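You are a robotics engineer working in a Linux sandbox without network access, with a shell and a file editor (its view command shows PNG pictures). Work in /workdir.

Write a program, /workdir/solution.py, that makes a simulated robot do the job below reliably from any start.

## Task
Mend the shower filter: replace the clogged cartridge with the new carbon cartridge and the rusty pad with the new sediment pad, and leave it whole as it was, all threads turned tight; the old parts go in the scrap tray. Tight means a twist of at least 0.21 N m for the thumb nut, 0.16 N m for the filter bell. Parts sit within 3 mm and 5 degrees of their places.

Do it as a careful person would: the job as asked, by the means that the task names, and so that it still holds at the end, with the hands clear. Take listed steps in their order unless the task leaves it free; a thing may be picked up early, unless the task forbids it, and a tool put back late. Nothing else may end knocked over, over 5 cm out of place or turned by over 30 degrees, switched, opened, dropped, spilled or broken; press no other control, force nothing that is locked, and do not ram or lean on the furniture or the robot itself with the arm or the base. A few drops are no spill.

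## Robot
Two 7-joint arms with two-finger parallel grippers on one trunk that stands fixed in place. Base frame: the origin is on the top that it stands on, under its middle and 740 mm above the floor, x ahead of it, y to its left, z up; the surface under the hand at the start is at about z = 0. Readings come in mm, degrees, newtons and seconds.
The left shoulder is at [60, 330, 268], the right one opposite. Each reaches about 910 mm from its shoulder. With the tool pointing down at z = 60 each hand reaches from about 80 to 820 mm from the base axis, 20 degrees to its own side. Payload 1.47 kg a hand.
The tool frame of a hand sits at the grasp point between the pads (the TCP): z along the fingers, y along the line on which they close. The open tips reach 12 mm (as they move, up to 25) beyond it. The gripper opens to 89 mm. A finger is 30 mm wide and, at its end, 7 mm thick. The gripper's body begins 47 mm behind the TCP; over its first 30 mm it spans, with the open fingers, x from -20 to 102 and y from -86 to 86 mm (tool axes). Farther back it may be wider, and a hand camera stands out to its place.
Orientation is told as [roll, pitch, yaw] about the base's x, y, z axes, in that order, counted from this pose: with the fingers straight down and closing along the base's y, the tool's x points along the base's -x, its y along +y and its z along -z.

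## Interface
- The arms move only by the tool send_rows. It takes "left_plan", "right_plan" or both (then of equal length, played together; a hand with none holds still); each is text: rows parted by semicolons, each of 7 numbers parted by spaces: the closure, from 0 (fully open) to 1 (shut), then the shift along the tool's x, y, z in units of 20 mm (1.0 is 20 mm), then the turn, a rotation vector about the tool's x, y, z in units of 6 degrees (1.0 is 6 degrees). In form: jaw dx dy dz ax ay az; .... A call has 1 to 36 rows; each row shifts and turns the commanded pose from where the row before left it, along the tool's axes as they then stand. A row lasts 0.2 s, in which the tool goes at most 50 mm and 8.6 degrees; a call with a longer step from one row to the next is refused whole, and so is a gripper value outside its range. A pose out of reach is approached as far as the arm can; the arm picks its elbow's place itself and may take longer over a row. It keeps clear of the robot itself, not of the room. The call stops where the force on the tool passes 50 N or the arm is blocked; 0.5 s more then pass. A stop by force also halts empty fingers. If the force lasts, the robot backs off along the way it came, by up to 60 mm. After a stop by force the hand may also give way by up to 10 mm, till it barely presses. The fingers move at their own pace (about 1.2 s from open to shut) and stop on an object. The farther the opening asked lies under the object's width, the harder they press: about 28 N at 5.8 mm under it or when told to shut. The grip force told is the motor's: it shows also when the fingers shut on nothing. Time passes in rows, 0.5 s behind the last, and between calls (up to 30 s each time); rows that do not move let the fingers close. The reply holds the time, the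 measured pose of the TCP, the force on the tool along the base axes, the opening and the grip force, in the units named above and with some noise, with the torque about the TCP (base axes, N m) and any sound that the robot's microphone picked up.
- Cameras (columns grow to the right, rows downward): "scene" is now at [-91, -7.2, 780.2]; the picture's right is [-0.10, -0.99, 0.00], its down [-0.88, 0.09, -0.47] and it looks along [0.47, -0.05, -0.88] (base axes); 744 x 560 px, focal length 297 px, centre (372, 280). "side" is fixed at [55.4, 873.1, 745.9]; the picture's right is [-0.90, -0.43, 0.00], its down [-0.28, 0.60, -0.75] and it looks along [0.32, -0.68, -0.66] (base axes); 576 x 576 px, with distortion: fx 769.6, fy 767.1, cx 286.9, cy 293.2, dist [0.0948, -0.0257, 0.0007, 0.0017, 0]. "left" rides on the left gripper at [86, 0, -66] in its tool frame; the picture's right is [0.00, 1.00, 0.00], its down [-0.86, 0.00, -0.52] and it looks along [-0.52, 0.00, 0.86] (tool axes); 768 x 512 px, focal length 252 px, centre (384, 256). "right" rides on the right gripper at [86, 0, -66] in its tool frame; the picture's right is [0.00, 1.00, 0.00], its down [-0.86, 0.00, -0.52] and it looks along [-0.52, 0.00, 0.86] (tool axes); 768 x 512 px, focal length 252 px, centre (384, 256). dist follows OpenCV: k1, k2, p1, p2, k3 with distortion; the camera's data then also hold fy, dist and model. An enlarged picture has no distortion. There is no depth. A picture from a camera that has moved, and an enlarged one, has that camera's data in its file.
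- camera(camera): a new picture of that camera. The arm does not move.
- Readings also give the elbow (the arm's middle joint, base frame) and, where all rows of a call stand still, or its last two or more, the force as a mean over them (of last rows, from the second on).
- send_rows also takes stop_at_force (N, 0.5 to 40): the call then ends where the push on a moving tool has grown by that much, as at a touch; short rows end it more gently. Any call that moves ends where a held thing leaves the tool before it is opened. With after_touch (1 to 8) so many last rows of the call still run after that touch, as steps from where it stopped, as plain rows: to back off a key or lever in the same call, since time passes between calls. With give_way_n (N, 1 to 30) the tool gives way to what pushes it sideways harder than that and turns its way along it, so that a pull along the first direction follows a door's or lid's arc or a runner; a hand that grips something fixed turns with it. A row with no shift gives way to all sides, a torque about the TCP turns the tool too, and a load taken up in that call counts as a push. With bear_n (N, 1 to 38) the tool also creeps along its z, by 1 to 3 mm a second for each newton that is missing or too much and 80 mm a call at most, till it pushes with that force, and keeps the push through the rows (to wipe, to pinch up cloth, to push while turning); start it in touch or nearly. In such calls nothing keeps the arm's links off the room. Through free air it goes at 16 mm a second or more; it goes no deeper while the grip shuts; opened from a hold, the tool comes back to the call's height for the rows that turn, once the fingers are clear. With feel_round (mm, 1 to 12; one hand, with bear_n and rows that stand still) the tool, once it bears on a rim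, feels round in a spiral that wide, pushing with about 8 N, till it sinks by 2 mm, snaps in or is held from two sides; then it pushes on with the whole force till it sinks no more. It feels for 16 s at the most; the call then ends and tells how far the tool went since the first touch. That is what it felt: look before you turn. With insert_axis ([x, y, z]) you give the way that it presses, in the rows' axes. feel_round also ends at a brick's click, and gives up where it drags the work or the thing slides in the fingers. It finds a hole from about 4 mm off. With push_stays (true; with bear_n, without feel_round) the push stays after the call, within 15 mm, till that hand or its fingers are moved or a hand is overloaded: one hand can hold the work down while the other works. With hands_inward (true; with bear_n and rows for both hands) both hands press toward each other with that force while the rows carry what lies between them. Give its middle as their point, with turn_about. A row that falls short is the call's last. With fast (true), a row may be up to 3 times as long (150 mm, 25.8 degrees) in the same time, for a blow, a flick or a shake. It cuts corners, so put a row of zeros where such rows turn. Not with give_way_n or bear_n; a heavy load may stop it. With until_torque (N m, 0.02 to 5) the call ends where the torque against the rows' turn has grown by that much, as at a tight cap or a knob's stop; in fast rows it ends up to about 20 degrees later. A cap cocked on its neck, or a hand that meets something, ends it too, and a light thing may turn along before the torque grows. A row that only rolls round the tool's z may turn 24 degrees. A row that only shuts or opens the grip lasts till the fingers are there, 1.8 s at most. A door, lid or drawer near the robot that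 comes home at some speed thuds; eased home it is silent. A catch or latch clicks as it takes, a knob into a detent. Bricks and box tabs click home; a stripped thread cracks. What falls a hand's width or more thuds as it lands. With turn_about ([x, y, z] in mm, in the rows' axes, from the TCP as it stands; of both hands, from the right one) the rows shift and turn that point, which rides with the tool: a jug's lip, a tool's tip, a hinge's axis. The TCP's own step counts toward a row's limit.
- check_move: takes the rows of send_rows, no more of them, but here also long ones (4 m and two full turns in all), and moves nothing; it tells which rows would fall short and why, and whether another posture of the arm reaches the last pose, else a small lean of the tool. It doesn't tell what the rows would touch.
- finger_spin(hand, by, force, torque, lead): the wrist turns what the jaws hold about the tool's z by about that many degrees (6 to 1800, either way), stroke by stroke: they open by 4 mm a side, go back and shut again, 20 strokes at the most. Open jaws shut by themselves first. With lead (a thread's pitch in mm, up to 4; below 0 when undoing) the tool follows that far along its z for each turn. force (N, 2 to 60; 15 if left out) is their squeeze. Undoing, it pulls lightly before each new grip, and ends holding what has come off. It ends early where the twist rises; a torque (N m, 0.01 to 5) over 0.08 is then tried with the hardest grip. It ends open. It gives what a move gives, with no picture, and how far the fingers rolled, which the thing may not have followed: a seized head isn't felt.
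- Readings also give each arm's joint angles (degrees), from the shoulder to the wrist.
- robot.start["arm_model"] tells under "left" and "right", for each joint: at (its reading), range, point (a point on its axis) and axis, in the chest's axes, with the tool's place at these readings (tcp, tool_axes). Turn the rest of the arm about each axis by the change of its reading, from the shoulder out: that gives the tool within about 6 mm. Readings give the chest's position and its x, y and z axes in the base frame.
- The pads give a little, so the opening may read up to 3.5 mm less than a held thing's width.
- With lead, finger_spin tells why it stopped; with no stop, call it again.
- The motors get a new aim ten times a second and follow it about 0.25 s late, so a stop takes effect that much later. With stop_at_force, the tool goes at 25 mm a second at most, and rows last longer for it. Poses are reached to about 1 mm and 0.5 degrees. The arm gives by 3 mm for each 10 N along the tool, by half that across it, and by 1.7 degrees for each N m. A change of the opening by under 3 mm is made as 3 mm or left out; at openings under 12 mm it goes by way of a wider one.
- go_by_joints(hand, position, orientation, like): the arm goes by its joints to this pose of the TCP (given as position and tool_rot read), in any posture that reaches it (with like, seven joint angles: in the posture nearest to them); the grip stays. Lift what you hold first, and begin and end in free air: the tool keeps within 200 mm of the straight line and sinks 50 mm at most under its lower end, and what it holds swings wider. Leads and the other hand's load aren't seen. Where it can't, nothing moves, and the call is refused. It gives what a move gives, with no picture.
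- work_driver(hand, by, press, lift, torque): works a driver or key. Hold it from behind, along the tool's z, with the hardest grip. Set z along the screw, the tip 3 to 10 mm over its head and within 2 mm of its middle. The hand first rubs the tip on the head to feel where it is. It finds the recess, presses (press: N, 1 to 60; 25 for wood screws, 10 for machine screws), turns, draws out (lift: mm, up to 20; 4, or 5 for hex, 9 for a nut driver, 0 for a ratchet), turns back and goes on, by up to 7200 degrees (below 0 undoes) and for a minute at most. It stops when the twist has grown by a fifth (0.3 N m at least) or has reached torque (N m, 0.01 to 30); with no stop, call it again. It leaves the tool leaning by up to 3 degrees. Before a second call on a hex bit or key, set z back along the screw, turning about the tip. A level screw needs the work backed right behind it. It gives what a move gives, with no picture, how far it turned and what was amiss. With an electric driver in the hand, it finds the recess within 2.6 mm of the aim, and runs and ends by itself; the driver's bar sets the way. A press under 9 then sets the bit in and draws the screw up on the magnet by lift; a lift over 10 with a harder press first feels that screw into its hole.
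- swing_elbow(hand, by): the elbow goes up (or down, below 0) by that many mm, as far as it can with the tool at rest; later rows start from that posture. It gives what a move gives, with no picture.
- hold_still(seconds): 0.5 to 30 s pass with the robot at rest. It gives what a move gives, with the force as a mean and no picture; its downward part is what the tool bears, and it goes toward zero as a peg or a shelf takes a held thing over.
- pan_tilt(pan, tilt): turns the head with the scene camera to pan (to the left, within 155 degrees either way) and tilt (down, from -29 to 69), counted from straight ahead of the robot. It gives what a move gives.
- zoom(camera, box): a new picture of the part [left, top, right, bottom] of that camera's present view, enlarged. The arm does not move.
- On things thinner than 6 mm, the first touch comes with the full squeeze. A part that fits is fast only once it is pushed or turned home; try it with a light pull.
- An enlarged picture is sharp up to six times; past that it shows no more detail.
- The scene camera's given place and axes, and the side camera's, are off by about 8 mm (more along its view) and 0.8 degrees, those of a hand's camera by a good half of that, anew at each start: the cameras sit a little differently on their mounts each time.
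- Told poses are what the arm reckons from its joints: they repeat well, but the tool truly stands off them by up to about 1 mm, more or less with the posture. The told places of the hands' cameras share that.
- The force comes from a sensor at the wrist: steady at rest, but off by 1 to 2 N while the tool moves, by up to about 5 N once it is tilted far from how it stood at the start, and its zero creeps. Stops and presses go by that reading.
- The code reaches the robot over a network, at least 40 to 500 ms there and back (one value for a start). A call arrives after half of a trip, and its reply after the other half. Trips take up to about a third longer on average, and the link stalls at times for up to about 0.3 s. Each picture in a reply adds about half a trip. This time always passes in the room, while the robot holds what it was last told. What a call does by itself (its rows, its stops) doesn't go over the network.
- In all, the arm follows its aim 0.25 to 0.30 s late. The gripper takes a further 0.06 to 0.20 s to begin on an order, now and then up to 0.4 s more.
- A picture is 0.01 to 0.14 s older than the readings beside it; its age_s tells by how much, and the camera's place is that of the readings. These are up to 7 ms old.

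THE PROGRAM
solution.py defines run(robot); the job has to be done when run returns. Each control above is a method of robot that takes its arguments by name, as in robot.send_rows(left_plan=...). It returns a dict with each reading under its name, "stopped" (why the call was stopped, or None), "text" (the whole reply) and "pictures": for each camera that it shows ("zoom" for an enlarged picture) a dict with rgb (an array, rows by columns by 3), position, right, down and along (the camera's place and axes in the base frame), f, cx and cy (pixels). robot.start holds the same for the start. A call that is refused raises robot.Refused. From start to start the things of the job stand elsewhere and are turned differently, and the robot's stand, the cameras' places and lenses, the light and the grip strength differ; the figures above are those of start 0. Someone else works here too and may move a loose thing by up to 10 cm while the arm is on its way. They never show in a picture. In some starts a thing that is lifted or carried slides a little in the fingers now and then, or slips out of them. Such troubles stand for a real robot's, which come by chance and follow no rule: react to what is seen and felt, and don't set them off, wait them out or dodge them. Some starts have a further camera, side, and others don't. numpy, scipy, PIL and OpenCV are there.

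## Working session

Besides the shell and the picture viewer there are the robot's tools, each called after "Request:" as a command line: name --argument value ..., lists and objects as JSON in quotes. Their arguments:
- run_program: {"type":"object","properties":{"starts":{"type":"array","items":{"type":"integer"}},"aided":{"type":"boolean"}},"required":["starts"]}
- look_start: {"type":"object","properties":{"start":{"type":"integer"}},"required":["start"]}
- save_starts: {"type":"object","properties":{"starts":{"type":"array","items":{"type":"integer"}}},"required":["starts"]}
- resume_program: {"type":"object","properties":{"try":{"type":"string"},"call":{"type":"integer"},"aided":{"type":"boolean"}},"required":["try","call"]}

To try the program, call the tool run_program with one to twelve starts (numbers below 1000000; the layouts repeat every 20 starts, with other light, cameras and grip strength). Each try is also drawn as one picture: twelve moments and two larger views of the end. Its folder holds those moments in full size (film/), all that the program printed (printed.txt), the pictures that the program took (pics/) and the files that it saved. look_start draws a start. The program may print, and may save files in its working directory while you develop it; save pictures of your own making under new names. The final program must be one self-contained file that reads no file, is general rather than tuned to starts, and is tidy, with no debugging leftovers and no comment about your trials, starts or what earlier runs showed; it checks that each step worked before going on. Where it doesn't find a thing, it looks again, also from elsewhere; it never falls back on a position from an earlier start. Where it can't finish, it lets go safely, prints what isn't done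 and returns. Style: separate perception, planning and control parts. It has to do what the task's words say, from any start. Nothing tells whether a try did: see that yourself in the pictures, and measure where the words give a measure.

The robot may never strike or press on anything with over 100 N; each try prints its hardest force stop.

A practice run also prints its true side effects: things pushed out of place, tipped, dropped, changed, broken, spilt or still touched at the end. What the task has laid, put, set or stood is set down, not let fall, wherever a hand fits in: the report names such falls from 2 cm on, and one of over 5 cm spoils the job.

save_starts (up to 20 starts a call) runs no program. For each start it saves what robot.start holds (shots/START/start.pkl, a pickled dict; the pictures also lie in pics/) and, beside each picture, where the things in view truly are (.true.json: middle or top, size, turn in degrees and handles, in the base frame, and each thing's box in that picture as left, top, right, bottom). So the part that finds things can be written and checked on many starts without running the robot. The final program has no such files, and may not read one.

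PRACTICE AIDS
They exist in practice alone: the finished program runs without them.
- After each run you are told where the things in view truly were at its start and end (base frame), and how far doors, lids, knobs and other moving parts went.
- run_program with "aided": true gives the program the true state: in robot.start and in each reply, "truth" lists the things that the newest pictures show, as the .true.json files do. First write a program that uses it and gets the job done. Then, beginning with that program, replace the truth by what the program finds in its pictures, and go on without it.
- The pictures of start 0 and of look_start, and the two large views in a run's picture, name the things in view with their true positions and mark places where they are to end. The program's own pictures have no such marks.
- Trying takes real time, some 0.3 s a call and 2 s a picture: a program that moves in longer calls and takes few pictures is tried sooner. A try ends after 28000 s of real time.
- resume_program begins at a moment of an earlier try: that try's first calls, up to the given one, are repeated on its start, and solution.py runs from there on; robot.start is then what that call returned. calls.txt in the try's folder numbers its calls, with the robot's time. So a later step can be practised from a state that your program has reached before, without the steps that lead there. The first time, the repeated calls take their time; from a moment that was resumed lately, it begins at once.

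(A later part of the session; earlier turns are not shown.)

```bash
cd /workdir; cat src/a_geometry.py src/b_things.py
```

```text
"""Mend the shower filter.

The file has five parts: geometry, the things of the job, perception, planning
and control, and last the job itself. Lengths are in mm, angles in degrees.
"""
import contextlib
import functools
import itertools
import math
import re
from dataclasses import dataclass, replace

import cv2
import numpy as np
from scipy import ndimage
from scipy.spatial.transform import Rotation

# =============================================================================
# Geometry
# =============================================================================

UP = np.array([0.0, 0.0, 1.0])
TOOL_DOWN = np.diag([-1.0, 1.0, -1.0])


def turn(vector):
    """Rotation matrix of a rotation vector in degrees."""
    return Rotation.from_rotvec(np.array(vector, float), degrees=True).as_matrix()


def turn_vector(matrix):
    return Rotation.from_matrix(matrix).as_rotvec(degrees=True)


def swing(start, end):
    """The least rotation that takes one unit vector to another."""
    axis = np.cross(start, end)
    size = np.linalg.norm(axis)
    return turn(axis / size * angle(start, end)) if size > 1e-9 else np.eye(3)


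def angle(a, b):
    return math.degrees(math.acos(np.clip(np.dot(a, b), -1, 1)))


def bearing(vector):
    return math.degrees(math.atan2(vector[1], vector[0]))


def heading(degrees):
    return np.array([math.cos(math.radians(degrees)), math.sin(math.radians(degrees)), 0.0])


def circle(radius, count=36):
    return radius * np.array([heading(360 * k / count) for k in range(count)])


def wrap(degrees):
    return (degrees + 180) % 360 - 180


def flat_distance(a, b):
    return math.hypot(a[0] - b[0], a[1] - b[1])


class Pose:
    """A place p and axes R (as columns)."""

    def __init__(self, p=(0, 0, 0), R=None):
        self.p = np.array(p, float)
        self.R = np.eye(3) if R is None else np.array(R, float)

    def __matmul__(self, other):
        return Pose(self.p + self.R @ other.p, self.R @ other.R)

    def __call__(self, points):
        return np.asarray(points, float) @ self.R.T + self.p

    def inverse(self):
        return Pose(-self.R.T @ self.p, self.R.T)

    def local(self, points):
        return (np.asarray(points, float) - self.p) @ self.R

    def moved(self, shift):
        return Pose(self.p + shift, self.R)

    def raised(self, height):
        return self.moved(UP * height)

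    def at_height(self, z):
        return Pose([self.p[0], self.p[1], z], self.R)

    def nudged(self, change):
        """Shifted and turned in its own axes by six numbers."""
        return self @ Pose(change[:3], turn(change[3:]))

    @property
    def axis(self):
        return self.R[:, 2]

    @property
    def yaw(self):
        return bearing(self.R[:, 0])

    @property
    def tilt(self):
        return min(angle(self.axis, UP), angle(self.axis, -UP))


def swung(pose, pivot, vector):
    """The pose turned about a point by a rotation vector."""
    return Pose(pivot) @ Pose(R=turn(vector)) @ pose.moved(-pivot)


def upright(x, y, z=0.0, yaw=0.0):
    return Pose([x, y, z], turn([0, 0, yaw]))


def tool_down(point, azimuth):
    """The tool pointing down, with its camera toward the azimuth."""
    return Pose(point, turn([0, 0, azimuth - 180]) @ TOOL_DOWN)


# =============================================================================
# The things of the job
# =============================================================================


@dataclass(frozen=True)
class Cylinder:
    """A cylinder on the z axis."""
    radius: float
    foot: float
    top: float
    seen: str = "top foot side"    # the edges that show in pictures
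    sidelong: str = ""             # those that show as well when it is seen from its side

    def edges(self, eye):
        """Points on its edges as seen from the eye, and their tangents."""
        distance = math.hypot(eye[0], eye[1])
        seen = self.seen + (self.sidelong if abs(eye[2] - self.top) < distance else "")
        edges = []
        for name, z in (("top", self.top), ("foot", self.foot)):
            if name in seen:
                a = np.linspace(0, 2 * np.pi, int(24 + 2 * self.radius), endpoint=False)
                ring = np.c_[np.cos(a), np.sin(a), 0 * a]
                edges.append((ring * self.radius + UP * z, np.cross(UP, ring)))
        if "side" in seen and distance > 1.2 * self.radius:
            line = np.outer(np.arange(self.foot + 1.5, self.top - 1, 3), UP)
            aside = math.degrees(math.acos(self.radius / distance))
            for way in (bearing(eye) - aside, bearing(eye) + aside):
                edges.append((line + self.radius * heading(way), 0 * line + UP))
        return edges

    def hides(self, points, eye):
        ray = eye - points
        rise = np.where(abs(ray[:, 2]) < 1e-6, 1e-6, ray[:, 2])
        ends = (np.array([[self.foot + 0.2], [self.top - 0.2]]) - points[:, 2]) / rise
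        first, last = np.maximum(ends.min(0), 0), np.minimum(ends.max(0), 1)
        along = -(points[:, :2] * ray[:, :2]).sum(1) / ((ray[:, :2] ** 2).sum(1) + 1e-9)
        nearest = points[:, :2] + np.clip(along, first, last)[:, None] * ray[:, :2]
        return (first < last) & (np.hypot(*nearest.T) < self.radius - 0.05)

    def gap(self, points):
        aside = np.hypot(points[:, 0], points[:, 1]) - self.radius
        return np.maximum(aside, np.maximum(points[:, 2] - self.top, self.foot - points[:, 2]))


@dataclass(frozen=True)
class Box:
    """A box about the z axis, hollow if it has a wall. Its top or its silhouette shows."""
    half_x: float
    half_y: float
    foot: float
    top: float
    seen: str = "top"
    wall: float = 0.0

    def edges(self, eye):
        edges = []
        for side in range(4 if self.seen else 0):
            out, half = (self.half_y, self.half_x) if side % 2 else (self.half_x, self.half_y)
            normal, tangent = heading(90 * side), heading(90 * side + 90)
            z = self.foot if self.seen == "silhouette" and eye @ normal > out else self.top
            line = np.outer(np.linspace(-0.85, 0.85, 26) * half, tangent)
            edges.append((line + out * normal + UP * z, 0 * line + tangent))
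        return edges

    def hides(self, points, eye):
        return np.zeros(len(points), bool)

    def gap(self, points):
        aside = np.maximum(abs(points[:, 0]) - self.half_x, abs(points[:, 1]) - self.half_y)
        if self.wall:
            aside = np.maximum(aside, -aside - self.wall)
        return np.maximum(aside, points[:, 2] - self.top)


def lifted(shape, height, **changes):
    return tuple(replace(solid, foot=solid.foot + height, top=solid.top + height, **changes)
                 for solid in shape)


@dataclass(frozen=True)
class Colour:
    """Log ratios to the table's wood: red to green, blue to green, and brightness."""
    mean: tuple
    spread: tuple

    def likeness(self, tones):
        return np.exp(-0.5 * (((tones - self.mean) / self.spread) ** 2).sum(-1))

    def hue_likeness(self, tones):
        return Colour(self.mean[:2], self.spread[:2]).likeness(tones[..., :2])


WOOD = Colour((0.02, -0.065, -0.1), (0.07, 0.085, 0.5))
WHITE = Colour((-0.09, 0.15, 0.33), (0.06, 0.06, 0.2))
PAPER = Colour((-0.08, 0.13, 0.05), (0.06, 0.06, 0.25))
GREY = Colour((-0.1, 0.17, -0.15), (0.06, 0.07, 0.4))
BLUE = Colour((-0.5, 0.6, -0.35), (0.22, 0.22, 0.4))
TEAL = Colour((-0.58, 0.12, -0.05), (0.22, 0.12, 0.4))
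ORANGE = Colour((0.42, -0.42, -0.3), (0.18, 0.25, 0.4))
TAN = Colour((0.04, -0.11, -0.3), (0.06, 0.09, 0.2))
RED = Colour((0.8, 0.15, -0.8), (0.35, 0.15, 0.6))


@dataclass(frozen=True, eq=False)
class Part:
    """A round part of the filter. Its frame is at the middle of its foot, z up its axis."""
    name: str
    shape: tuple
    colour: Colour
    face: tuple          # inner radius, outer radius and height of its coloured upper face
    seat: float          # height of its foot in the whole filter
    height: float
    width: float         # across the place where it is gripped
    tips: float          # height of the finger tips over its foot when gripped
    pitch: float = 0.0   # of its thread
    thread: float = 0.0  # how far over the seat its foot meets the thread
    tight: float = 0.0   # the least twist, in N m
    waist: tuple = ()    # width and height of the place where it is gripped once it has toppled

    @property
    def radius(self):
        return max(solid.radius for solid in self.shape)

    def middle(self, pose):
        return pose(UP * self.height / 2)

    def reversed(self, pose):
        """The pose end for end; all parts but the bell are the same either way."""
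        return pose @ Pose(UP * self.height, TOOL_DOWN)

    def lowest(self, pose):
        return (self.middle(pose)[2] - self.height / 2 * abs(pose.axis[2])
                - self.radius * math.hypot(*pose.axis[:2]))


def disc(name, colour, height, seat):
    shape = (Cylinder(24.9, 0.7, height - 0.7), Cylinder(6.6, 0.7, height - 0.7, "top foot"))
    return Part(name, shape, colour, (7, 25, height), seat, height, width=50, tips=2.5)


def cartridge(name, colour):
    shape = (Cylinder(24.9, 0.8, 5.4, "top foot"), Cylinder(24.3, 6.4, 36, "foot side"),
             Cylinder(24.9, 36.6, 41.3, "top foot"), Cylinder(6.6, 0.7, 41.3, "top"))
    return Part(name, shape, colour, (7, 25, 42), seat=46, height=42, width=50, tips=21)


OLD_CARTRIDGE = cartridge("clogged cartridge", TAN)
NEW_CARTRIDGE = cartridge("new carbon cartridge", BLUE)
RING = disc("mineral ring", TEAL, height=16, seat=88)
OLD_PAD = disc("rusty pad", ORANGE, height=12, seat=104)
NEW_PAD = disc("new sediment pad", WHITE, height=12, seat=104)
NUT = Part("thumb nut", (Cylinder(14.6, 0.7, 13.3), Cylinder(4.4, 0.7, 13.5, "top")),
           GREY, (4.6, 14.5, 14), seat=116, height=14, width=29, tips=3,
           pitch=1.25, thread=11, tight=0.21)
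BELL = Part("filter bell",
            (Cylinder(33.5, 0, 13.6, "", "top foot side"), Cylinder(31.6, 13.6, 101, "", "side"),
             Cylinder(32.5, 101, 103.8, "top foot"), Cylinder(16.7, 108, 128.8, "top side"),
             Cylinder(14.75, 128.8, 131, "top")),
            WHITE, (0, 32, 106), seat=36, height=131, width=33.5, tips=115.5,
            pitch=2.5, thread=7.5, tight=0.16, waist=(63, 80))

STEM_TOP = 128.0
BASE = (Box(58.6, 40.9, 0, 8), Box(66, 12, 0, 34, ""), Cylinder(35, 8, 46, ""))
STEM = (Cylinder(6, 46, 113, "side"), Cylinder(4, 113, 127, "side"),
        Cylinder(3, 127, STEM_TOP, "top"))
TRAY_FLOOR = 4.0
TRAY = (Box(79, 59, 5, 29.5, "silhouette", wall=4),)
BOARD_TOP = 8.0
BOARD = (Box(45, 85, 0, BOARD_TOP),)
LEAFLET = (Box(148.5, 210, -150, 0),)
LEAFLET_FACE = Pose(R=turn([0, -63, 0])) @ Pose([148.5, 0, 0])


def filter_shape(parts):
    """The head with these parts on it. Discs have play on the stem, so they only hide."""
    if BELL in parts:
        return BASE + lifted(BELL.shape, BELL.seat)
    shape = BASE + STEM
    for part in parts:
        shape += lifted(part.shape, part.seat, **({} if part.pitch else {"seen": ""}))
    return shape
```

```bash
cd /workdir; cat src/c_perception.py
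```

```text
# =============================================================================
# Perception
# =============================================================================

CELL = 2.0
TABLE = np.stack(np.meshgrid(np.arange(-60, 520, CELL), np.arange(-520, 620, CELL), [0.0],
                             indexing="ij"), -1)[:, :, 0]

# How firmly a fit holds on to its first guess: x, y, z and the turns about them.
FREE_PART = np.array([0.01, 0.01, 0.01, 0.02, 0.02, 1e3])
LEVEL = np.array([0.01, 0.01, 0.01, 1e4, 1e4, 0.01])
STANDING = np.array([0.01, 0.01, 3.0, 40.0, 40.0, 0.01])
ON_TABLE = np.array([0.01, 0.01, 1e3, 1e4, 1e4, 0.01])
MOUNT = np.array([0.02, 0.02, 0.02, 1.0, 1.0, 1.0])


def picture_pose(picture):
    axes = np.c_[picture["right"], picture["down"], picture["along"]]
    return Pose(picture["position"], Rotation.from_matrix(axes).as_matrix())


def sample(image, pixels):
    pixels = np.clip(pixels, -9, 9999).astype(np.float32)
    return cv2.remap(image, pixels[..., 0], pixels[..., 1], cv2.INTER_LINEAR,
                     borderMode=cv2.BORDER_REPLICATE)


def table_from(x):
    return TABLE[TABLE[:, 0, 0] >= x]


def cell_of(points):
    index = np.round((points[..., :2] - TABLE[0, 0, :2]) / CELL).astype(int)
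    index = np.clip(index, 0, np.array(TABLE.shape[:2]) - 1)
    return index[..., 0], index[..., 1]


class View:
    """A picture, with its camera's told place corrected by the error of the mount."""

    def __init__(self, picture, mount, wood=None):
        self.told = picture_pose(picture)
        self.pose = self.told @ mount
        self.focus = picture["f"]
        self.centre = np.array([picture["cx"], picture["cy"]]) - 0.5
        self.rgb = np.asarray(picture["rgb"], np.float32)[..., :3]
        self.lab = cv2.cvtColor(self.rgb / 255, cv2.COLOR_RGB2Lab) * np.float32([1, 1.5, 1.5])
        self.smooth = cv2.GaussianBlur(self.lab, (0, 0), 1.0)
        self.wood = self.table_colour() if wood is None else wood
        red, green, blue = np.moveaxis(np.log((self.rgb + 2) / (np.float32(self.wood) + 2)), -1, 0)
        self.tones = np.stack([red - green, blue - green, green], -1)

    def project(self, points, pose=None):
        local = (pose or self.pose).local(points)
        return self.centre + self.focus * local[..., :2] / np.maximum(local[..., 2:], 1)

    def scale(self, points):
        """Pixels for each mm at these points."""
        return self.focus / np.maximum(self.pose.local(points)[..., 2], 1)

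    def shows(self, points):
        pixels = self.project(points)
        return ((pixels > 2) & (pixels < np.array(self.rgb.shape[1::-1]) - 3)).all(-1)

    def table_colour(self):
        near = TABLE[(abs(TABLE[..., 0] - 170) < 120) & (abs(TABLE[..., 1]) < 260)][::7]
        return np.median(sample(self.rgb, self.project(near[self.shows(near)])[None])[0], 0)

    def tones_at(self, points):
        return sample(self.tones, self.project(points))

    def likeness(self, colour, points):
        return colour.likeness(self.tones_at(points)) * self.shows(points)

    def outline(self, shape, pose):
        """A shape's visible edges: own points, pixels, normals in the picture, scales."""
        eye = pose.local(self.pose.p)
        points, tangents = map(np.vstack, zip(*(e for solid in shape for e in solid.edges(eye))))
        hidden = np.any([solid.hides(points, eye) for solid in shape], 0)
        keep = ~hidden & self.shows(pose(points))
        points, tangents = points[keep], tangents[keep]
        pixels = self.project(pose(points))
        along = self.project(pose(points + 0.1 * tangents)) - pixels
        normals = along[:, ::-1] * [-1, 1] / (np.linalg.norm(along, axis=1)[:, None] + 1e-9)
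        return points, pixels, normals, self.scale(pose(points))


class Edges:
    """The edges that a view has within some mm of a shape's outline."""

    def __init__(self, view, shape, pose, reach):
        self.view = view
        self.points, pixels, self.normals, self.scales = view.outline(shape, pose)
        self.pixels, self.weights = pixels, np.zeros(len(pixels))
        if len(pixels) == 0:
            return
        width = max(reach * np.median(self.scales), 2.5)
        steps = np.arange(-math.ceil(width) - 1, math.ceil(width) + 1.1, 0.5)
        lines = pixels[:, None] + steps[:, None] * self.normals[:, None]
        along = self.normals[:, None, ::-1] * [-2, 2]
        profile = sum(sample(view.smooth, lines + k * along) for k in (-1, 0, 1)) / 3
        slope = np.linalg.norm(profile[:, 2:] - profile[:, :-2], axis=2)
        before, here, after = slope[:, :-2], slope[:, 1:-1], slope[:, 2:]
        peaks = (here >= before) & (here > after) & (here > 0.7)
        merit = peaks * np.sqrt(here) * np.exp(-(steps[2:-2] / width) ** 2)
        best = np.arange(len(pixels)), merit.argmax(1)
        bend = np.minimum(before[best] - 2 * here[best] + after[best], -1e-6)
        offset = steps[2:-2][best[1]] + np.clip(0.25 * (before[best] - after[best]) / bend, -1, 1)
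        self.pixels = pixels + offset[:, None] * self.normals
        self.weights = peaks[best] * np.minimum(here[best] / 3, 1)

    def misses(self, pose, camera=None):
        """How far, in mm, the outline at this pose lies from the edges."""
        pixels = self.view.project(pose(self.points), camera)
        return ((pixels - self.pixels) * self.normals).sum(1) / self.scales

    def support(self, pose):
        """The share of the outline that lies on an edge."""
        close = abs(self.misses(pose)) < np.maximum(0.5, 1.2 / self.scales)
        return (close * np.minimum(2 * self.weights, 1)).sum() / max(len(close), 40)


@dataclass
class Fit:
    pose: Pose
    support: float


def solve(misses, weights, stiffness, change, tolerance):
    """Robust Gauss-Newton steps; the stiffness draws the change toward zero."""
    for _ in range(4):
        now = misses(change)
        slopes = np.array([misses(change + d) - now for d in 1e-3 * np.eye(len(change))]) / 1e-3
        trust = weights / (1 + (now / tolerance) ** 2)
        change = change - np.linalg.solve((slopes * trust) @ slopes.T + np.diag(stiffness),
                                          slopes @ (trust * now) + stiffness * change)
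    return change


def refine(view, shape, guess, stiffness, reaches=(3, 2, 1.2, 0.8, 0.8)):
    """Draw a shape's outline onto the edges near it."""
    change = np.zeros(6)
    for reach in reaches:
        edges = Edges(view, shape, guess.nudged(change), reach)
        change = solve(lambda c: edges.misses(guess.nudged(c)), edges.weights, stiffness,
                       change, reach / 3)
    pose = guess.nudged(change)
    return Fit(pose, edges.support(pose))


def align(view, shape, guesses, span, step=1.0):
    """Slide each guess level over the picture to where its outline meets the most edges."""
    size = step * float(view.scale(guesses[0].p))
    blurred = cv2.GaussianBlur(view.lab, (0, 0), max(0.8 * size, 0.8))
    slopes = [cv2.Sobel(blurred, -1, *order) * (max(size, 1) / 8) for order in ((1, 0), (0, 1))]
    line = np.arange(-span, span + 0.1, step)
    shifts = np.stack(np.meshgrid(line, line, [0.0]), -1).reshape(-1, 3)
    fits = []
    for guess in guesses:
        points, _, normals, _ = view.outline(shape, guess)
        if len(points) < 20:
            continue
        few = slice(None, None, 1 + len(points) // 130)
        moved = guess(points[few]) + shifts[:, None]
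        across, down = (sample(slope, view.project(moved)) for slope in slopes)
        x, y = normals[few].T[..., None].astype(np.float32)
        strength = np.maximum(np.linalg.norm(across * x + down * y, axis=2)
                              - np.linalg.norm(across * y - down * x, axis=2), 0)
        scores = (strength / (strength + 2) * view.shows(moved)).mean(1)
        fits.append(Fit(guess.moved(shifts[scores.argmax()]), scores.max()))
    return [fit.pose for fit in sorted(fits, key=lambda fit: -fit.support)]


def best_fit(view, shape, guesses, stiffness, span, step=1.0, tries=3):
    poses = align(view, shape, guesses, span, step)[:tries]
    fits = [refine(view, shape, pose, stiffness) for pose in poses]
    return max(fits, key=lambda fit: fit.support, default=Fit(guesses[0], 0.0))


def hue_of(view, part, pose):
    """The tones of a part's upper face, or of its rim where it is seen from its side."""
    inner, outer, height = part.face
    eye = pose.local(view.pose.p)
    if eye[2] - height > math.hypot(eye[0], eye[1]) / 2:
        points = circle((inner + 2 * outer) / 3)
    else:
        points = outer * np.array([heading(bearing(eye) + by) for by in range(-50, 51, 5)])
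    return np.median(view.tones_at(pose(points + UP * (height - 3))[None])[0], 0)


def is_part(view, part, fit, least):
    """Whether a fit has the least support and the part's hue; a fine fit may be further off hue."""
    hue = hue_of(view, part, fit.pose)
    own, grey = (colour.hue_likeness(hue) for colour in (part.colour, GREY))
    return fit.support > least and own > max(0.005 if fit.support > 0.85 else 0.05, grey / 3)


def stands_out(view, part, pose):
    """Whether most of what surrounds a part in the view is of another hue."""
    around = Pose(part.middle(pose), view.pose.R)(circle(1.5 * part.radius))
    return np.median(part.colour.hue_likeness(view.tones_at(around[None]))) < 0.1


def tipped(part, pose, tilt, ways):
    """The pose tipped about the part's upper face, in so many directions."""
    face = pose(UP * part.face[2])
    return [swung(pose, face, tilt * pose.R @ heading(360 * k / ways)) for k in range(ways)]


def slipped(part, pose, axis):
    """The pose, and what it may become by sliding down or swinging about the grip's axis."""
    pivot = pose(UP * (part.tips + part.height) / 2)
    poses = [swung(pose, pivot, by * axis) for by in (0, -8, 8, -18, 18, -30, 30, -45, 45)]
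    return poses + [other.raised(-by) for other in poses[:3] for by in (6, 12, 18)]


def measure_part(view, part, guesses, span, axis=UP, least_tilt=7):
    """The pose of a part near one of the guesses, or None.

    A part that may as well be square to the axis, or on its seat, is taken to be so.
    """
    fit = best_fit(view, part.shape, guesses, FREE_PART, span, tries=9)
    if not is_part(view, part, fit, 0.72 if part is NUT else 0.6):
        return None
    square = Pose(fit.pose(UP * part.height) - axis * part.height,
                  swing(fit.pose.axis, axis) @ fit.pose.R)
    square = refine(view, part.shape, square, LEVEL, (2, 1.2, 0.8))
    if abs(square.pose.p[2] - part.seat) < 2:
        square = refine(view, part.shape, square.pose.at_height(part.seat), ON_TABLE, (2, 1.2, 0.8))
    askew = angle(fit.pose.axis, axis) > least_tilt and square.support < fit.support - 0.05
    return fit.pose if askew else square.pose


def grounded(view, part, pose):
    """The pose drawn along the line of sight till the part touches the table."""
    sight = view.pose.p - part.middle(pose)
    return pose.moved(-sight * part.lowest(pose) / sight[2])


def toppled(view, part, middle, tilts):
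    """Poses on the table, tilted every way, whose middle shows at this point in the view."""
    foot = Pose(-UP * part.height / 2)
    return [grounded(view, part, Pose(middle, turn(tilt * heading(way))) @ foot)
            for tilt in tilts for way in range(0, 360, 15)]


def find_toppled(view, part, guess):
    """The pose of a part that leans or lies where the guess shows in the view, or None.

    From its side the nut looks like any grey corner, so it has to stand out as well.
    """
    tilts = range(30, 111 if part is BELL else 91, 20)
    rough = align(view, part.shape, toppled(view, part, part.middle(guess), tilts), 24, 2.0)
    guesses = [swung(pose, part.middle(pose), by * UP) for pose in rough[:6] for by in (0, -5, 5)]
    fit = best_fit(view, part.shape, guesses, FREE_PART, 6, tries=9)
    found = is_part(view, part, fit, 0.72) and (part is not NUT or stands_out(view, part, fit.pose))
    return fit.pose if found else None


def lying_near(view, part, place, most=3):
    """Places in a wide view, about this one, where the outline of the part on its side fits."""
    guesses = toppled(view, part, np.r_[place[:2], part.radius], (90,))
    poses = align(view, part.shape, guesses, 140, 3.5)[:most]
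    return [Pose(part.middle(pose) - UP * part.height / 2) for pose in poses]


def measure_head(view, stack, guess):
    """The pose of the head with these parts on it, close to the guess, or None."""
    guesses = [upright(*guess.p[:2], yaw=guess.yaw + by) for by in range(-16, 17, 4)]
    fit = best_fit(view, filter_shape(stack), guesses, STANDING, 8)
    return fit.pose if fit.support > 0.5 else None


def find_head(view, near, span):
    """The head's rough pose, by the outline of its foot plate, or None."""
    guesses = [upright(*near[:2], yaw=yaw) for yaw in range(0, 180, 6)]
    fit = best_fit(view, BASE + (Cylinder(33, 46, 140, ""),), guesses, LEVEL, span, 3.0)
    return upright(*fit.pose.p[:2], yaw=fit.pose.yaw) if fit.support > 0.5 else None


def calibrate(views, shape, guess):
    """The error of a hand camera's mount, from views of one standing thing, or None."""
    loose = np.array([0.01, 0.01, 0.01, 1.0, 1.0, 0.1])
    heights = [guess.raised(z) for z in (-10, -5, 0, 5, 10)]
    poses = [best_fit(view, shape, heights, loose, 18).pose for view in views]
    change = np.zeros(12)
    for reach in (6, 2, 1.5, 1.2, 0.8, 0.8):
        edges = [Edges(view, shape, pose, min(reach, 2)) for view, pose in zip(views, poses)]

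        def misses(c):
            mount, pose = Pose().nudged(c[:6]), guess.nudged(c[6:])
            return np.concatenate([e.misses(pose, e.view.told @ mount) for e in edges])

        weights = np.concatenate([e.weights for e in edges])
        stiffness = np.r_[MOUNT, STANDING * [1, 1, 1e4, 1, 1, 1]]
        change = solve(misses, weights, stiffness, change, reach / 3)
        mount, poses = Pose().nudged(change[:6]), [guess.nudged(change[6:])] * len(views)
        for view in views:
            view.pose = view.told @ mount
    good = np.median([e.support(poses[0]) for e in edges]) > 0.6
    return mount if good else None


def sightings(view, part, foot, most=4):
    """Places in a wide view where a face of the part's size and colour shows, best first."""
    inner, outer, height = part.face
    radii = np.hypot(*np.mgrid[-24:25, -24:25]) * CELL
    face = (radii > inner + 1) & (radii < outer - 1)
    around = (radii > outer + 3) & (radii < outer + 11)
    hole = radii < inner - 1
    pattern = face / face.sum() - 0.8 * around / around.sum() - 0.25 * hole / max(hole.sum(), 1)
    score = cv2.filter2D(view.likeness(part.colour, TABLE + UP * (foot + height)), -1, pattern)
    peaks = (score == ndimage.maximum_filter(score, int(2 * outer / CELL))) & (score > 0.1)
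    return [Pose(p + UP * foot) for p in TABLE[peaks][np.argsort(-score[peaks])]][:most]


def measure_tray(view, guess, span=14):
    guesses = [guess.nudged([0, 0, 0, 0, 0, by]) for by in (0, -4, 4)]
    fit = best_fit(view, TRAY, guesses, ON_TABLE, span, 2.0)
    floor = fit.pose(np.mgrid[-60:61:10, -40:41:10, 15:16].T.reshape(1, -1, 3))
    return fit.pose if fit.support > 0.3 and view.likeness(RED, floor).mean() > 0.25 else None


def find_tray(view):
    """The largest red patch of the tray's size."""
    labels, count = ndimage.label(view.likeness(RED, TABLE + UP * 25) > 0.2)
    for label in 1 + np.argsort(-np.bincount(labels.ravel())[1:])[:min(count, 3)]:
        middle, sides, yaw = cv2.minAreaRect(TABLE[labels == label][:, :2].astype(np.float32))
        if 135 < max(sides) < 200 and 95 < min(sides) < 150:
            return measure_tray(view, upright(*middle, yaw=yaw + 90 * (sides[0] < sides[1])))
    return None


def find_board(view, near):
    guesses = [upright(*near[:2], yaw=yaw) for yaw in range(-24, 25, 4)]
    fit = best_fit(view, BOARD, guesses, ON_TABLE, 100, 3.0)
    return fit.pose if fit.support > 0.4 else None


def find_leaflet(view):
    """The pose of the leaflet's face: paper inside its outline, none just outside."""
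    def grid(xs, ys):
        return LEAFLET_FACE(np.stack(np.meshgrid(xs, ys, [0.0]), -1).reshape(-1, 3))

    inside = np.vstack([grid([-141, -132], np.linspace(-200, 200, 12)),
                        grid(np.linspace(-120, 60, 6), [-203, 203])])
    outside = np.vstack([grid([-156, -170], np.linspace(-200, 200, 12)),
                         grid(np.linspace(-120, 60, 6), [-222, 222])])
    places = table_from(220)[::2, ::4].reshape(-1, 1, 3)
    paper = np.pad(PAPER.likeness(view.tones)[1:-1, 1:-1], 1)
    best = Fit(None, 0.35)
    for yaw in range(-24, 25, 3):
        within, without = (sample(paper, view.project(places + upright(0, 0, yaw=yaw)(points)))
                           for points in (inside, outside))
        scores = within.mean(1) - without.mean(1)
        if scores.max() > best.support:
            best = Fit(upright(*places[scores.argmax(), 0, :2], yaw=yaw) @ LEAFLET_FACE,
                       scores.max())
    return best.pose


def shadow_of(view, shape, pose):
    """The cells of the table that a thing covers in a view."""
    points = []
    for solid in shape:
        eye = pose.local(view.pose.p)
        points += [edge[0] for z in (solid.foot, solid.top)
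                   for edge in replace(solid, top=z, seen="top").edges(eye)]
    rays = pose(np.vstack(points)) - view.pose.p
    ground = view.pose.p - rays * (view.pose.p[2] / np.minimum(rays[:, 2:], -1))
    mask = np.zeros(TABLE.shape[:2], np.uint8)
    cv2.fillConvexPoly(mask, cv2.convexHull(np.stack(cell_of(ground)[::-1], -1)), 1)
    return ndimage.binary_dilation(mask, iterations=8)


def cover(view, things):
    """The cells that show bare wood, and those that show neither it nor one of the things."""
    other = ndimage.binary_opening(view.likeness(WOOD, TABLE) < 0.15, iterations=4)
    known = np.any([shadow_of(view, shape, pose) for shape, pose in things], 0)
    return ~other, ndimage.binary_opening(other & ~known & view.shows(TABLE), iterations=5)


def map_table(view, things):
    """For each cell, how far it is to the end of the bare wood and to unknown clutter."""
    wood, clutter = cover(view, things)
    return [CELL * ndimage.distance_transform_edt(cells) for cells in (wood, ~clutter)]


def newcomers(view, part, things, clutter, most=3):
    """Places where something of about the part's size has come to lie on the wood."""
    wood, unknown = cover(view, things)
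    labels, count = ndimage.label(unknown & (clutter > 6))
    found = []
    for patch in (labels == label for label in range(1, count + 1)):
        if 0.3 < patch.sum() * CELL ** 2 / (2 * part.radius * max(part.height, part.radius)) < 3:
            around = wood[ndimage.binary_dilation(patch, iterations=8) & ~patch].mean()
            ground = TABLE[patch].mean(0)
            middle = ground + (view.pose.p - ground) * part.radius / view.pose.p[2]
            found.append(Fit(Pose(middle - UP * part.height / 2), around))
    return [fit.pose for fit in sorted(found, key=lambda fit: -fit.support)[:most]]
```

```bash
cd /workdir; cat src/d_planning.py
```

```text
# =============================================================================
# Planning
# =============================================================================

ASIDE, IN_TRAY, ON_FILTER = "aside", "in the scrap tray", "on the filter"
STEPS = ((BELL, ASIDE), (NUT, ASIDE), (OLD_PAD, IN_TRAY), (RING, ASIDE), (OLD_CARTRIDGE, IN_TRAY),
         (NEW_CARTRIDGE, ON_FILTER), (RING, ON_FILTER), (NEW_PAD, ON_FILTER), (NUT, ON_FILTER),
         (BELL, ON_FILTER))

SIDE = {"left": 1, "right": -1}
FULL_OPENING = 89.0
MOST_ROLL = 140
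PLAY = 17          # how much wider than a part the fingers open
SQUEEZE = 11       # how much narrower they are told to shut, which gives the full force
STAND_OFF = 45     # how far back from a grip the hand stops for a last look
LEANS = (0, -10, 10, -20, 20, -32, 32, -45, 45, -62, 62)    # of the tool from a part's axis
SLIGHT_LEAN = 25
CROSSWISE = 76     # the lean from which on the hand cannot stand the bell up
STEEPEST = 55      # the tilt of the hand at which the other parts are left to settle upright
CLUTTER_TOP = 80
BESIDE = 85        # how far from the stem the bell goes up and down
MIDDLE = np.array([290.0, 0.0, 0.0])    # of the room that the arms work in
ROBOT = (((Cylinder(70, 0, 300),), Pose([60, 330, 0])),
         ((Cylinder(70, 0, 300),), Pose([60, -330, 0])),
         ((Box(55, 35, 0, 700),), Pose()))


class Scene:
    """What is known of the things on the table."""

    def __init__(self):
        self.stack = [OLD_CARTRIDGE, RING, OLD_PAD, NUT, BELL]
        self.loose = {NEW_CARTRIDGE: None, NEW_PAD: None}
        self.head = self.tray = self.board = self.leaflet = None
        self.last_slip = None
        self.bare = self.clutter = None

    def seat_of(self, part):
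        return upright(*self.head(UP * (part.seat + part.height))[:2], part.seat)

    def pose_of(self, part):
        return self.seat_of(part) if self.head and part in self.stack else self.loose.get(part)

    def on_stem(self, pose):
        return flat_distance(pose.p, self.head.p) < 8 and pose.p[2] > 30

    def in_tray(self, part, pose):
        x, y, _ = self.tray.local(part.middle(pose))
        return abs(x) < TRAY[0].half_x - 15 and abs(y) < TRAY[0].half_y - 15

    def may_rest(self, part, pose):
        """Whether a part seen at this pose has room there, and something under it."""
        if self.on_stem(pose):
            return part.lowest(pose) < STEM_TOP + 4
        rims = pose(np.vstack([circle(part.radius) + UP * z for z in (0, part.face[2])]))
        on_clutter = self.clutter is not None and self.clutter[cell_of(pose.p)] < part.radius
        return (-14 < part.lowest(pose) < (CLUTTER_TOP if on_clutter else 16)
                and gaps([(BASE, self.head), *ROBOT], rims).min() > -6)

    def shun(self, place):
        """Note that the table is not bare at this place."""
        self.bare = np.minimum(self.bare, np.linalg.norm(TABLE - place, axis=2) - 40)

    def remove(self, part):
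        self.loose.pop(part, None)
        self.stack = [other for other in self.stack if other is not part]

    def put(self, part, pose):
        self.remove(part)
        if pose and self.on_stem(pose) and abs(pose.p[2] - part.seat) < 1 and pose.tilt < 3:
            self.stack.append(part)
        else:
            self.loose[part] = pose

    def things(self, but=None, head=True):
        """The shapes and poses of the things that stand up from the table."""
        things = [(part.shape, pose) for part, pose in self.loose.items() if part is not but]
        things += [(TRAY, self.tray), (LEAFLET, self.leaflet)]
        things += [(filter_shape(self.stack), self.head)] if head else []
        return [(shape, pose) for shape, pose in things if pose]

    def in_view(self, but=None):
        """All that is known to hide the table."""
        return self.things(but) + list(ROBOT) + ([(BOARD, self.board)] if self.board else [])

    def clear_level(self):
        """The height from which on anything may be carried over the filter and the parts."""
        tops = [part.seat + part.height for part in self.stack]
        return 20 + max(tops + self.loose_tops() + [BELL.height])

    def loose_tops(self):
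        return [pose.p[2] + part.height for part, pose in self.loose.items() if pose]

    def level_at(self, place):
        """The height from which on the bell may be carried over this place."""
        if flat_distance(place, self.head.p) < BESIDE - 6:
            return self.clear_level()
        if self.clutter[cell_of(place)] < BELL.radius + 8:
            return CLUTTER_TOP + 10
        return 12 + max(self.loose_tops() + [BOARD_TOP + NEW_CARTRIDGE.height])


def shoulder(hand):
    return np.array([60.0, 330.0 * SIDE[hand], 268.0])


def azimuth(tool):
    return bearing(swing(tool.axis, -UP) @ tool.R[:, 0])


def roll_of(hand, tool):
    """How far the hand's camera is turned from facing away from the shoulder."""
    return wrap(azimuth(tool) - bearing(tool.p - shoulder(hand)))


def are_close(one, other, distance, degrees):
    miss = one.inverse() @ other
    return np.linalg.norm(miss.p) < distance and np.linalg.norm(turn_vector(miss.R)) < degrees


def rolled(tool, degrees):
    return tool @ Pose(R=turn([0, 0, degrees]))


def may_reach(hand, tool):
    wrist = tool([0, 0, -247]) - shoulder(hand)
    stretch = math.hypot(math.hypot(*wrist[:2]) - 76, wrist[2])
    return 104 < stretch < 645 and abs(roll_of(hand, tool)) <= MOST_ROLL


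def path(hand, start, end, stride=45.0, twist=8.0):
    """Poses along a straight line, turning the way that keeps the wrist within its range."""
    swept = wrap(bearing(end.p - shoulder(hand)) - bearing(start.p - shoulder(hand)))
    turned = swept + roll_of(hand, end) - roll_of(hand, start)
    count = math.ceil(max(np.linalg.norm(end.p - start.p) / stride,
                          (abs(turned) + 1.3 * angle(start.axis, end.axis)) / twist, 1))
    poses = []
    for share in np.linspace(0, 1, count + 1)[1:]:
        axis = start.axis + share * (end.axis - start.axis)
        tool = tool_down(start.p + share * (end.p - start.p), azimuth(start) + share * turned)
        poses.append(Pose(tool.p, swing(-UP, axis / np.linalg.norm(axis)) @ tool.R))
    return poses


def safe_height(scene, tool, load):
    """The height of the TCP at which the fingers and their load pass over what is there.

    The bell bounces far if it falls, so it is kept low; the hand on it is high enough anyway.
    """
    low = load is BELL and tool.tilt < SLIGHT_LEAN
    level = scene.level_at(tool.p) if low else scene.clear_level()
    return level + 26 + (load.tips if load else 0) + tool.tilt / 2


def way_over(scene, hand, start, end, load):
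    """The corners of the way up, across at a safe height, and down."""
    poses = [start] + path(hand, start, end, stride=8)
    tilted = max(start, end, key=lambda pose: pose.tilt)
    heights = [safe_height(scene, Pose(pose.p, tilted.R), load) for pose in poses]
    if flat_distance(start.p, end.p) < 10 and abs(wrap(azimuth(end) - azimuth(start))) < 10:
        heights = [max(start.p[2], end.p[2])] * len(poses)
    corners = [start.at_height(max(start.p[2], heights[0]))]
    for pose, height, next_height in zip(poses, heights, heights[1:]):
        if height != next_height:
            corners += [pose.at_height(height), pose.at_height(next_height)]
    return corners + [end.at_height(max(end.p[2], heights[-1]))]


def stand_off(tool):
    """The pose from which the open fingers slide down past what they are to grip."""
    way = UP - (UP @ tool.R[:, 1]) * tool.R[:, 1]
    return tool.moved(STAND_OFF * way / np.linalg.norm(way))


def tip_reach(opening):
    """How far the finger tips stand beyond the TCP; they swing forward as they shut."""
    return math.sqrt(55 ** 2 - (35.5 - (FULL_OPENING - opening) / 2) ** 2) - 30


def hand_points(opening):
    """Points on the fingers, their links, the camera and the wrist, in the tool's axes."""
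    tip, inner = tip_reach(opening), opening / 2
    blocks = (((-15, 15), (inner, inner + 8), (tip - 17, tip)),
              ((-15, 15), (inner, inner + 17), (tip - 45, tip - 17)),
              ((-20, 20), (inner, inner + 42), (-77, tip - 45)),
              ((20, 102), (0, 25), (-100, -47)),
              ((-45, 45), (0, 55), (-200, -77)))
    half = np.vstack([np.mgrid[x[0]:x[1]:4j, y[0]:y[1]:3j, z[0]:z[1]:3j].reshape(3, -1).T
                      for x, y, z in blocks])
    return np.vstack([half, half * [1, -1, 1]])


def gaps(things, points):
    """How far each point is from the nearest of the things."""
    nearest = np.full(len(points), np.inf)
    for shape, pose in things:
        local = pose.local(points)
        nearest = np.min([nearest] + [solid.gap(local) for solid in shape], 0)
    return nearest


def grip_width(part, pose):
    """Across the place where a part is gripped, given its pose on the table or in the hand."""
    return part.waist[0] if part.waist and pose.tilt > SLIGHT_LEAN else part.width


def clearances(scene, tools, part, width, at_head):
    """For each pose, the room of the open and the shut hand: to things, and to clutter."""
    own = np.vstack([hand_points(width), hand_points(width + PLAY)])
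    points = np.array([tool(own) for tool in tools]).reshape(-1, 3)
    room = gaps(scene.things(but=part, head=not at_head), points)
    room[points[:, 2] < 1] = -np.inf
    if scene.board:
        over_board = gaps([(BOARD, scene.board)], points * [1, 1, 0]) < 3
        room[over_board & (points[:, 2] < BOARD_TOP + 1)] = -np.inf
    clutter = np.maximum(scene.clutter[cell_of(points)], points[:, 2] - CLUTTER_TOP)
    return room.reshape(len(tools), -1).min(1), clutter.reshape(len(tools), -1).min(1)


def ranked(scene, hand, now, options, part, width, at_head, least_room=2):
    """Of (tool pose, cost) options, the poses with room for the hand, best first."""
    options = [(tool, cost) for tool, cost in options if may_reach(hand, tool)]
    if not options:
        return []
    tools = [tool for tool, _ in options]
    room, clutter = clearances(scene, tools, part, width, at_head)
    rolls = np.array([roll_of(hand, tool) for tool in tools])
    costs = (np.array([cost for _, cost in options]) + 2 * np.maximum(16 - room, 0)
             + 200 * (room < 2) + 2 * np.maximum(12 - clutter, 0) + (rolls / 40) ** 2
             + abs(rolls - roll_of(hand, now)) / 30)
    return [tools[k] for k in np.argsort(costs) if room[k] > least_room]


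def leaning(degrees):
    return TOOL_DOWN @ turn([0, degrees, 0])


def tip_grips(part, most_lean, highers):
    """(Tool in the part's axes, cost). Fingers that lean hold it near their lower corner."""
    options = [(Pose(UP * (part.tips + higher), leaning(lean))
                @ Pose([np.clip(lean / 4, -12, 12), 0, -tip_reach(part.width)]),
                2.5 * abs(lean) + 4 * higher)
               for lean in LEANS if abs(lean) <= most_lean for higher in highers]
    return [option for option in options if option[0](hand_points(part.width))[:, 2].min() > 1.2]


def crosswise_grips(part):
    """(Tool in the part's axes, cost), with the finger tips just past its axis."""
    tips = Pose([0, 0, 6 - tip_reach(part.width)])
    return [(Pose(UP * part.height / 2, leaning(lean)) @ tips, 240 - 2 * abs(lean))
            for lean in (-90, -76, 76, 62)]


def waist_grips(part):
    """(Tool in the part's axes, cost). Crosswise fingers can only lay it down elsewhere."""
    height = part.waist[1]
    kinds = [(45, height), (62, height)] + [(90, height - lower) for lower in (0, 25, 50)]
    return [(Pose(UP * z, leaning(side * lean)) @ Pose([0, 0, -5]), 2.5 * lean)
            for lean, z in kinds for side in (-1, 1)]


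def grips(scene, hand, now, part, pose):
    """Tool poses that take the part where it is, best first."""
    at_head, width = scene.on_stem(pose), grip_width(part, pose)
    fallen = pose.tilt > SLIGHT_LEAN
    if width != part.width:
        kinds = waist_grips(part)
    elif fallen:
        kinds = tip_grips(part, 90, (0, 3)) + crosswise_grips(part)
    else:
        kinds = tip_grips(part, 0, (0,)) if at_head else tip_grips(part, SLIGHT_LEAN, (0, 3))
    ends = [pose] if part is BELL else [pose, part.reversed(pose)]
    tools = [(end @ upright(0, 0, yaw=spin) @ grip, cost)
             for end in ends for grip, cost in kinds for spin in range(0, 360, 15)]
    options = [(tool, cost + (tool.tilt / 6) ** 2)
               for tool, cost in tools if angle(tool.axis, -UP) < 70]
    return ranked(scene, hand, now, options, part, width, at_head, -5 if fallen else 2)


def hold_of(part, tool, pose):
    """The part's pose in the tool's axes, taken with its top toward the hand and its camera."""
    hold = tool.inverse() @ pose
    return hold if part is BELL or hold.axis @ [2, 0, -3] > 0 else part.reversed(hold)


def free_spots(scene, hand, part, most=12):
    """(Place, cost) on bare wood, in easy reach and out of the way of the work still to come.

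    To the sides the table is trusted only as far as something is known to stand on it.
    """
    points = table_from(70)[::5, ::5].reshape(-1, 3)
    ys = [pose.p[1] for _, pose in scene.in_view()]
    points = points[(points[:, 1] >= min(ys)) & (points[:, 1] <= max(ys))]
    points = points[scene.bare[cell_of(points)] > part.radius + 8]
    if scene.board:
        points = points[gaps([(BOARD, scene.board)], points) > part.radius + 10]
    shares = [scene.clutter[cell_of(points)] / (50 + part.height / 2),
              gaps(ROBOT, points) / (100 + part.height / 3)]
    for shape, pose in scene.things(but=part):
        tall = part is BELL or shape is BELL.shape
        shares.append(gaps([(shape, pose)], points) / (120 if tall else 70))
    fits = gaps(scene.things(but=part), points) > part.radius + 12
    reach = np.linalg.norm((points - shoulder(hand))[:, :2], axis=1)
    costs = (150 * (1 - np.minimum(np.min(shares, 0), 1))
             + np.maximum(abs(reach - 440) - 180, 0) / 2
             + np.linalg.norm(points - scene.head.p, axis=1) / 15
             + np.maximum(abs(points[:, 0] - MIDDLE[0]) - 110, 0) * 0.8)
    spots = []
    for k in np.argsort(costs):
        if fits[k] and all(flat_distance(points[k], spot) > 35 for spot, _ in spots):
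            spots.append((points[k], costs[k]))
    return spots[:most]


def tray_slots(scene, part):
    """(Place, cost) on the tray's floor; the ends come first, to leave room for another."""
    others = [other.middle(pose) for other, pose in scene.loose.items()
              if pose and other is not part]
    slots = [(scene.tray([x, y, TRAY_FLOOR]), abs(abs(x) - 35) + abs(y) / 3)
             for x in (-43, -35, -20, 0, 20, 35, 43) for y in (-20, 0, 20)]
    return [slot for slot in slots if all(flat_distance(slot[0], p) > 58 for p in others)]


def placings(scene, hand, now, part, hold, goal):
    """Tool poses that leave the held part upright at the goal if they can, best first."""
    if part is BELL and hold.tilt > CROSSWISE:
        return layings(scene, hand, now, part, hold)
    if goal == ON_FILTER:
        places = [(scene.seat_of(part).p, 0)]
    else:
        places = tray_slots(scene, part) if goal == IN_TRAY else free_spots(scene, hand, part)
    options = [(upright(*place, spin) @ hold.inverse(), cost)
               for place, cost in places for spin in range(0, 360, 20)]
    if part is not BELL and hold.tilt > STEEPEST:
        options = [(on_rim(part, tool, hold), cost) for tool, cost in options]
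    if part is BELL and goal == ON_FILTER:
        coming = bearing(scene.head.p - now.p)
        options = [(tool, abs(wrap(azimuth(tool) - coming)) / 3) for tool, _ in options]
    return ranked(scene, hand, now, options, part, grip_width(part, hold), goal == ON_FILTER)


def on_rim(part, tool, hold):
    """The tool swung up to its steepest tilt, with the part's rim just over the table."""
    axis = np.cross(tool.axis, -UP)
    by = (angle(tool.axis, -UP) - STEEPEST) * axis / np.linalg.norm(axis)
    tool = swung(tool, part.middle(tool @ hold), by)
    return tool.raised(4 - part.lowest(tool @ hold))


def layings(scene, hand, now, part, hold):
    """Tool poses that lay a part that is held crosswise where it can then be stood up."""
    options = []
    for (place, cost), way in itertools.product(free_spots(scene, hand, part), range(0, 360, 20)):
        held = tool_down(place, way) @ hold
        level = swing(held.axis, heading(bearing(held.axis))) @ held.R
        pose = Pose(place + UP * part.radius, level) @ Pose(-UP * part.height / 2)
        spine = pose(np.outer(np.linspace(0, part.height, 6), UP)) * [1, 1, 0]
        if min(gaps(scene.in_view(but=part), spine).min(),
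               scene.clutter[cell_of(spine)].min()) > part.radius:
            askew = abs(wrap(bearing(pose.axis) - bearing(shoulder(hand) - place)))
            options.append((pose @ hold.inverse(), cost + askew / 4))
    tools = ranked(scene, hand, now, options, part, grip_width(part, hold), False)[:24]
    return [tool for tool in tools
            if any((grip.inverse() @ tool @ hold).tilt < CROSSWISE
                   for grip in grips(scene, hand, tool, part, tool @ hold)[:1])]


def hover(scene, tool, part, goal):
    """Where the hand stops, before it leaves the part with this pose, to see both clearly."""
    if goal == ON_FILTER:
        tool = tool.moved(-(BESIDE if part is BELL else part.radius + 15) * heading(azimuth(tool)))
    return tool.at_height(safe_height(scene, tool, part))


def placing_at(place, now, hold):
    """The tool pose, turned as little as may be from now, with the held part on this axis."""
    held = now @ hold
    return Pose(place.p, swing(held.axis, place.axis) @ held.R) @ hold.inverse()


def next_stop(part, hold, goal):
    """The goal, or aside for a new grip if the part sits too askew in the fingers for it."""
    if goal == ON_FILTER and part.pitch:
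        return goal if hold.tilt < 3.5 and math.hypot(*hold.p[:2]) < 3 else ASIDE
    return goal if hold.tilt < SLIGHT_LEAN else ASIDE


def rolls_with_room(scene, hand, tool, part, way):
    """The tool rolled on in steps of 10 degrees, for as long as the hand has room."""
    count = int((MOST_ROLL + way * roll_of(hand, tool)) / 10)
    tools = [rolled(tool, way * 10 * k) for k in range(count + 1)]
    room, _ = clearances(scene, tools, part, part.width, at_head=True)
    return tools[:int(np.argmin(np.r_[room[1:] > 8, False])) + 1]


def calibration_poses(hand, head):
    """Tool poses round the filter, at several heights and on and off its axis."""
    poses = []
    for roll, height, aside in ((110, 310, 0), (110, 225, 0), (55, 245, 60), (0, 225, 0),
                                (-25, 300, -60), (-55, 225, 0), (-110, 235, 40)):
        tool = tool_down(head.p + UP * height, bearing(head.p - shoulder(hand)) + roll)
        poses.append(tool @ Pose([0, aside, 0]))
    return poses if hand == "right" else poses[::-1]


def whereabouts(view, scene, part):
    """Where a loose part may be by a wide view, the likeliest places first."""
    if scene.loose[part]:
        yield scene.loose[part]
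    yield from sightings(view, part, BOARD_TOP / 2)
    yield from (scene.seat_of(part).at_height(z) for z in (part.seat + part.thread, 115))
    if scene.clutter is not None:
        yield from newcomers(view, part, scene.in_view(but=part), scene.clutter)
    last = scene.loose[part] or scene.last_slip
    if last and part.height > part.radius:
        yield from lying_near(view, part, last.p)


def viewpoints(hand):
    """Tool poses that look over the table: the first takes in all of it."""
    others = [np.array(point) for point in ((300, 150, 380), (280, -130, 380), (330, 330, 400))]
    return [tool_down([220, 0, 400], 180)] + [
        tool_down(point, bearing(point - shoulder(hand)) + roll)
        for point, roll in zip(others, (-60 * SIDE[hand], 0, 60 * SIDE[hand]))]
```

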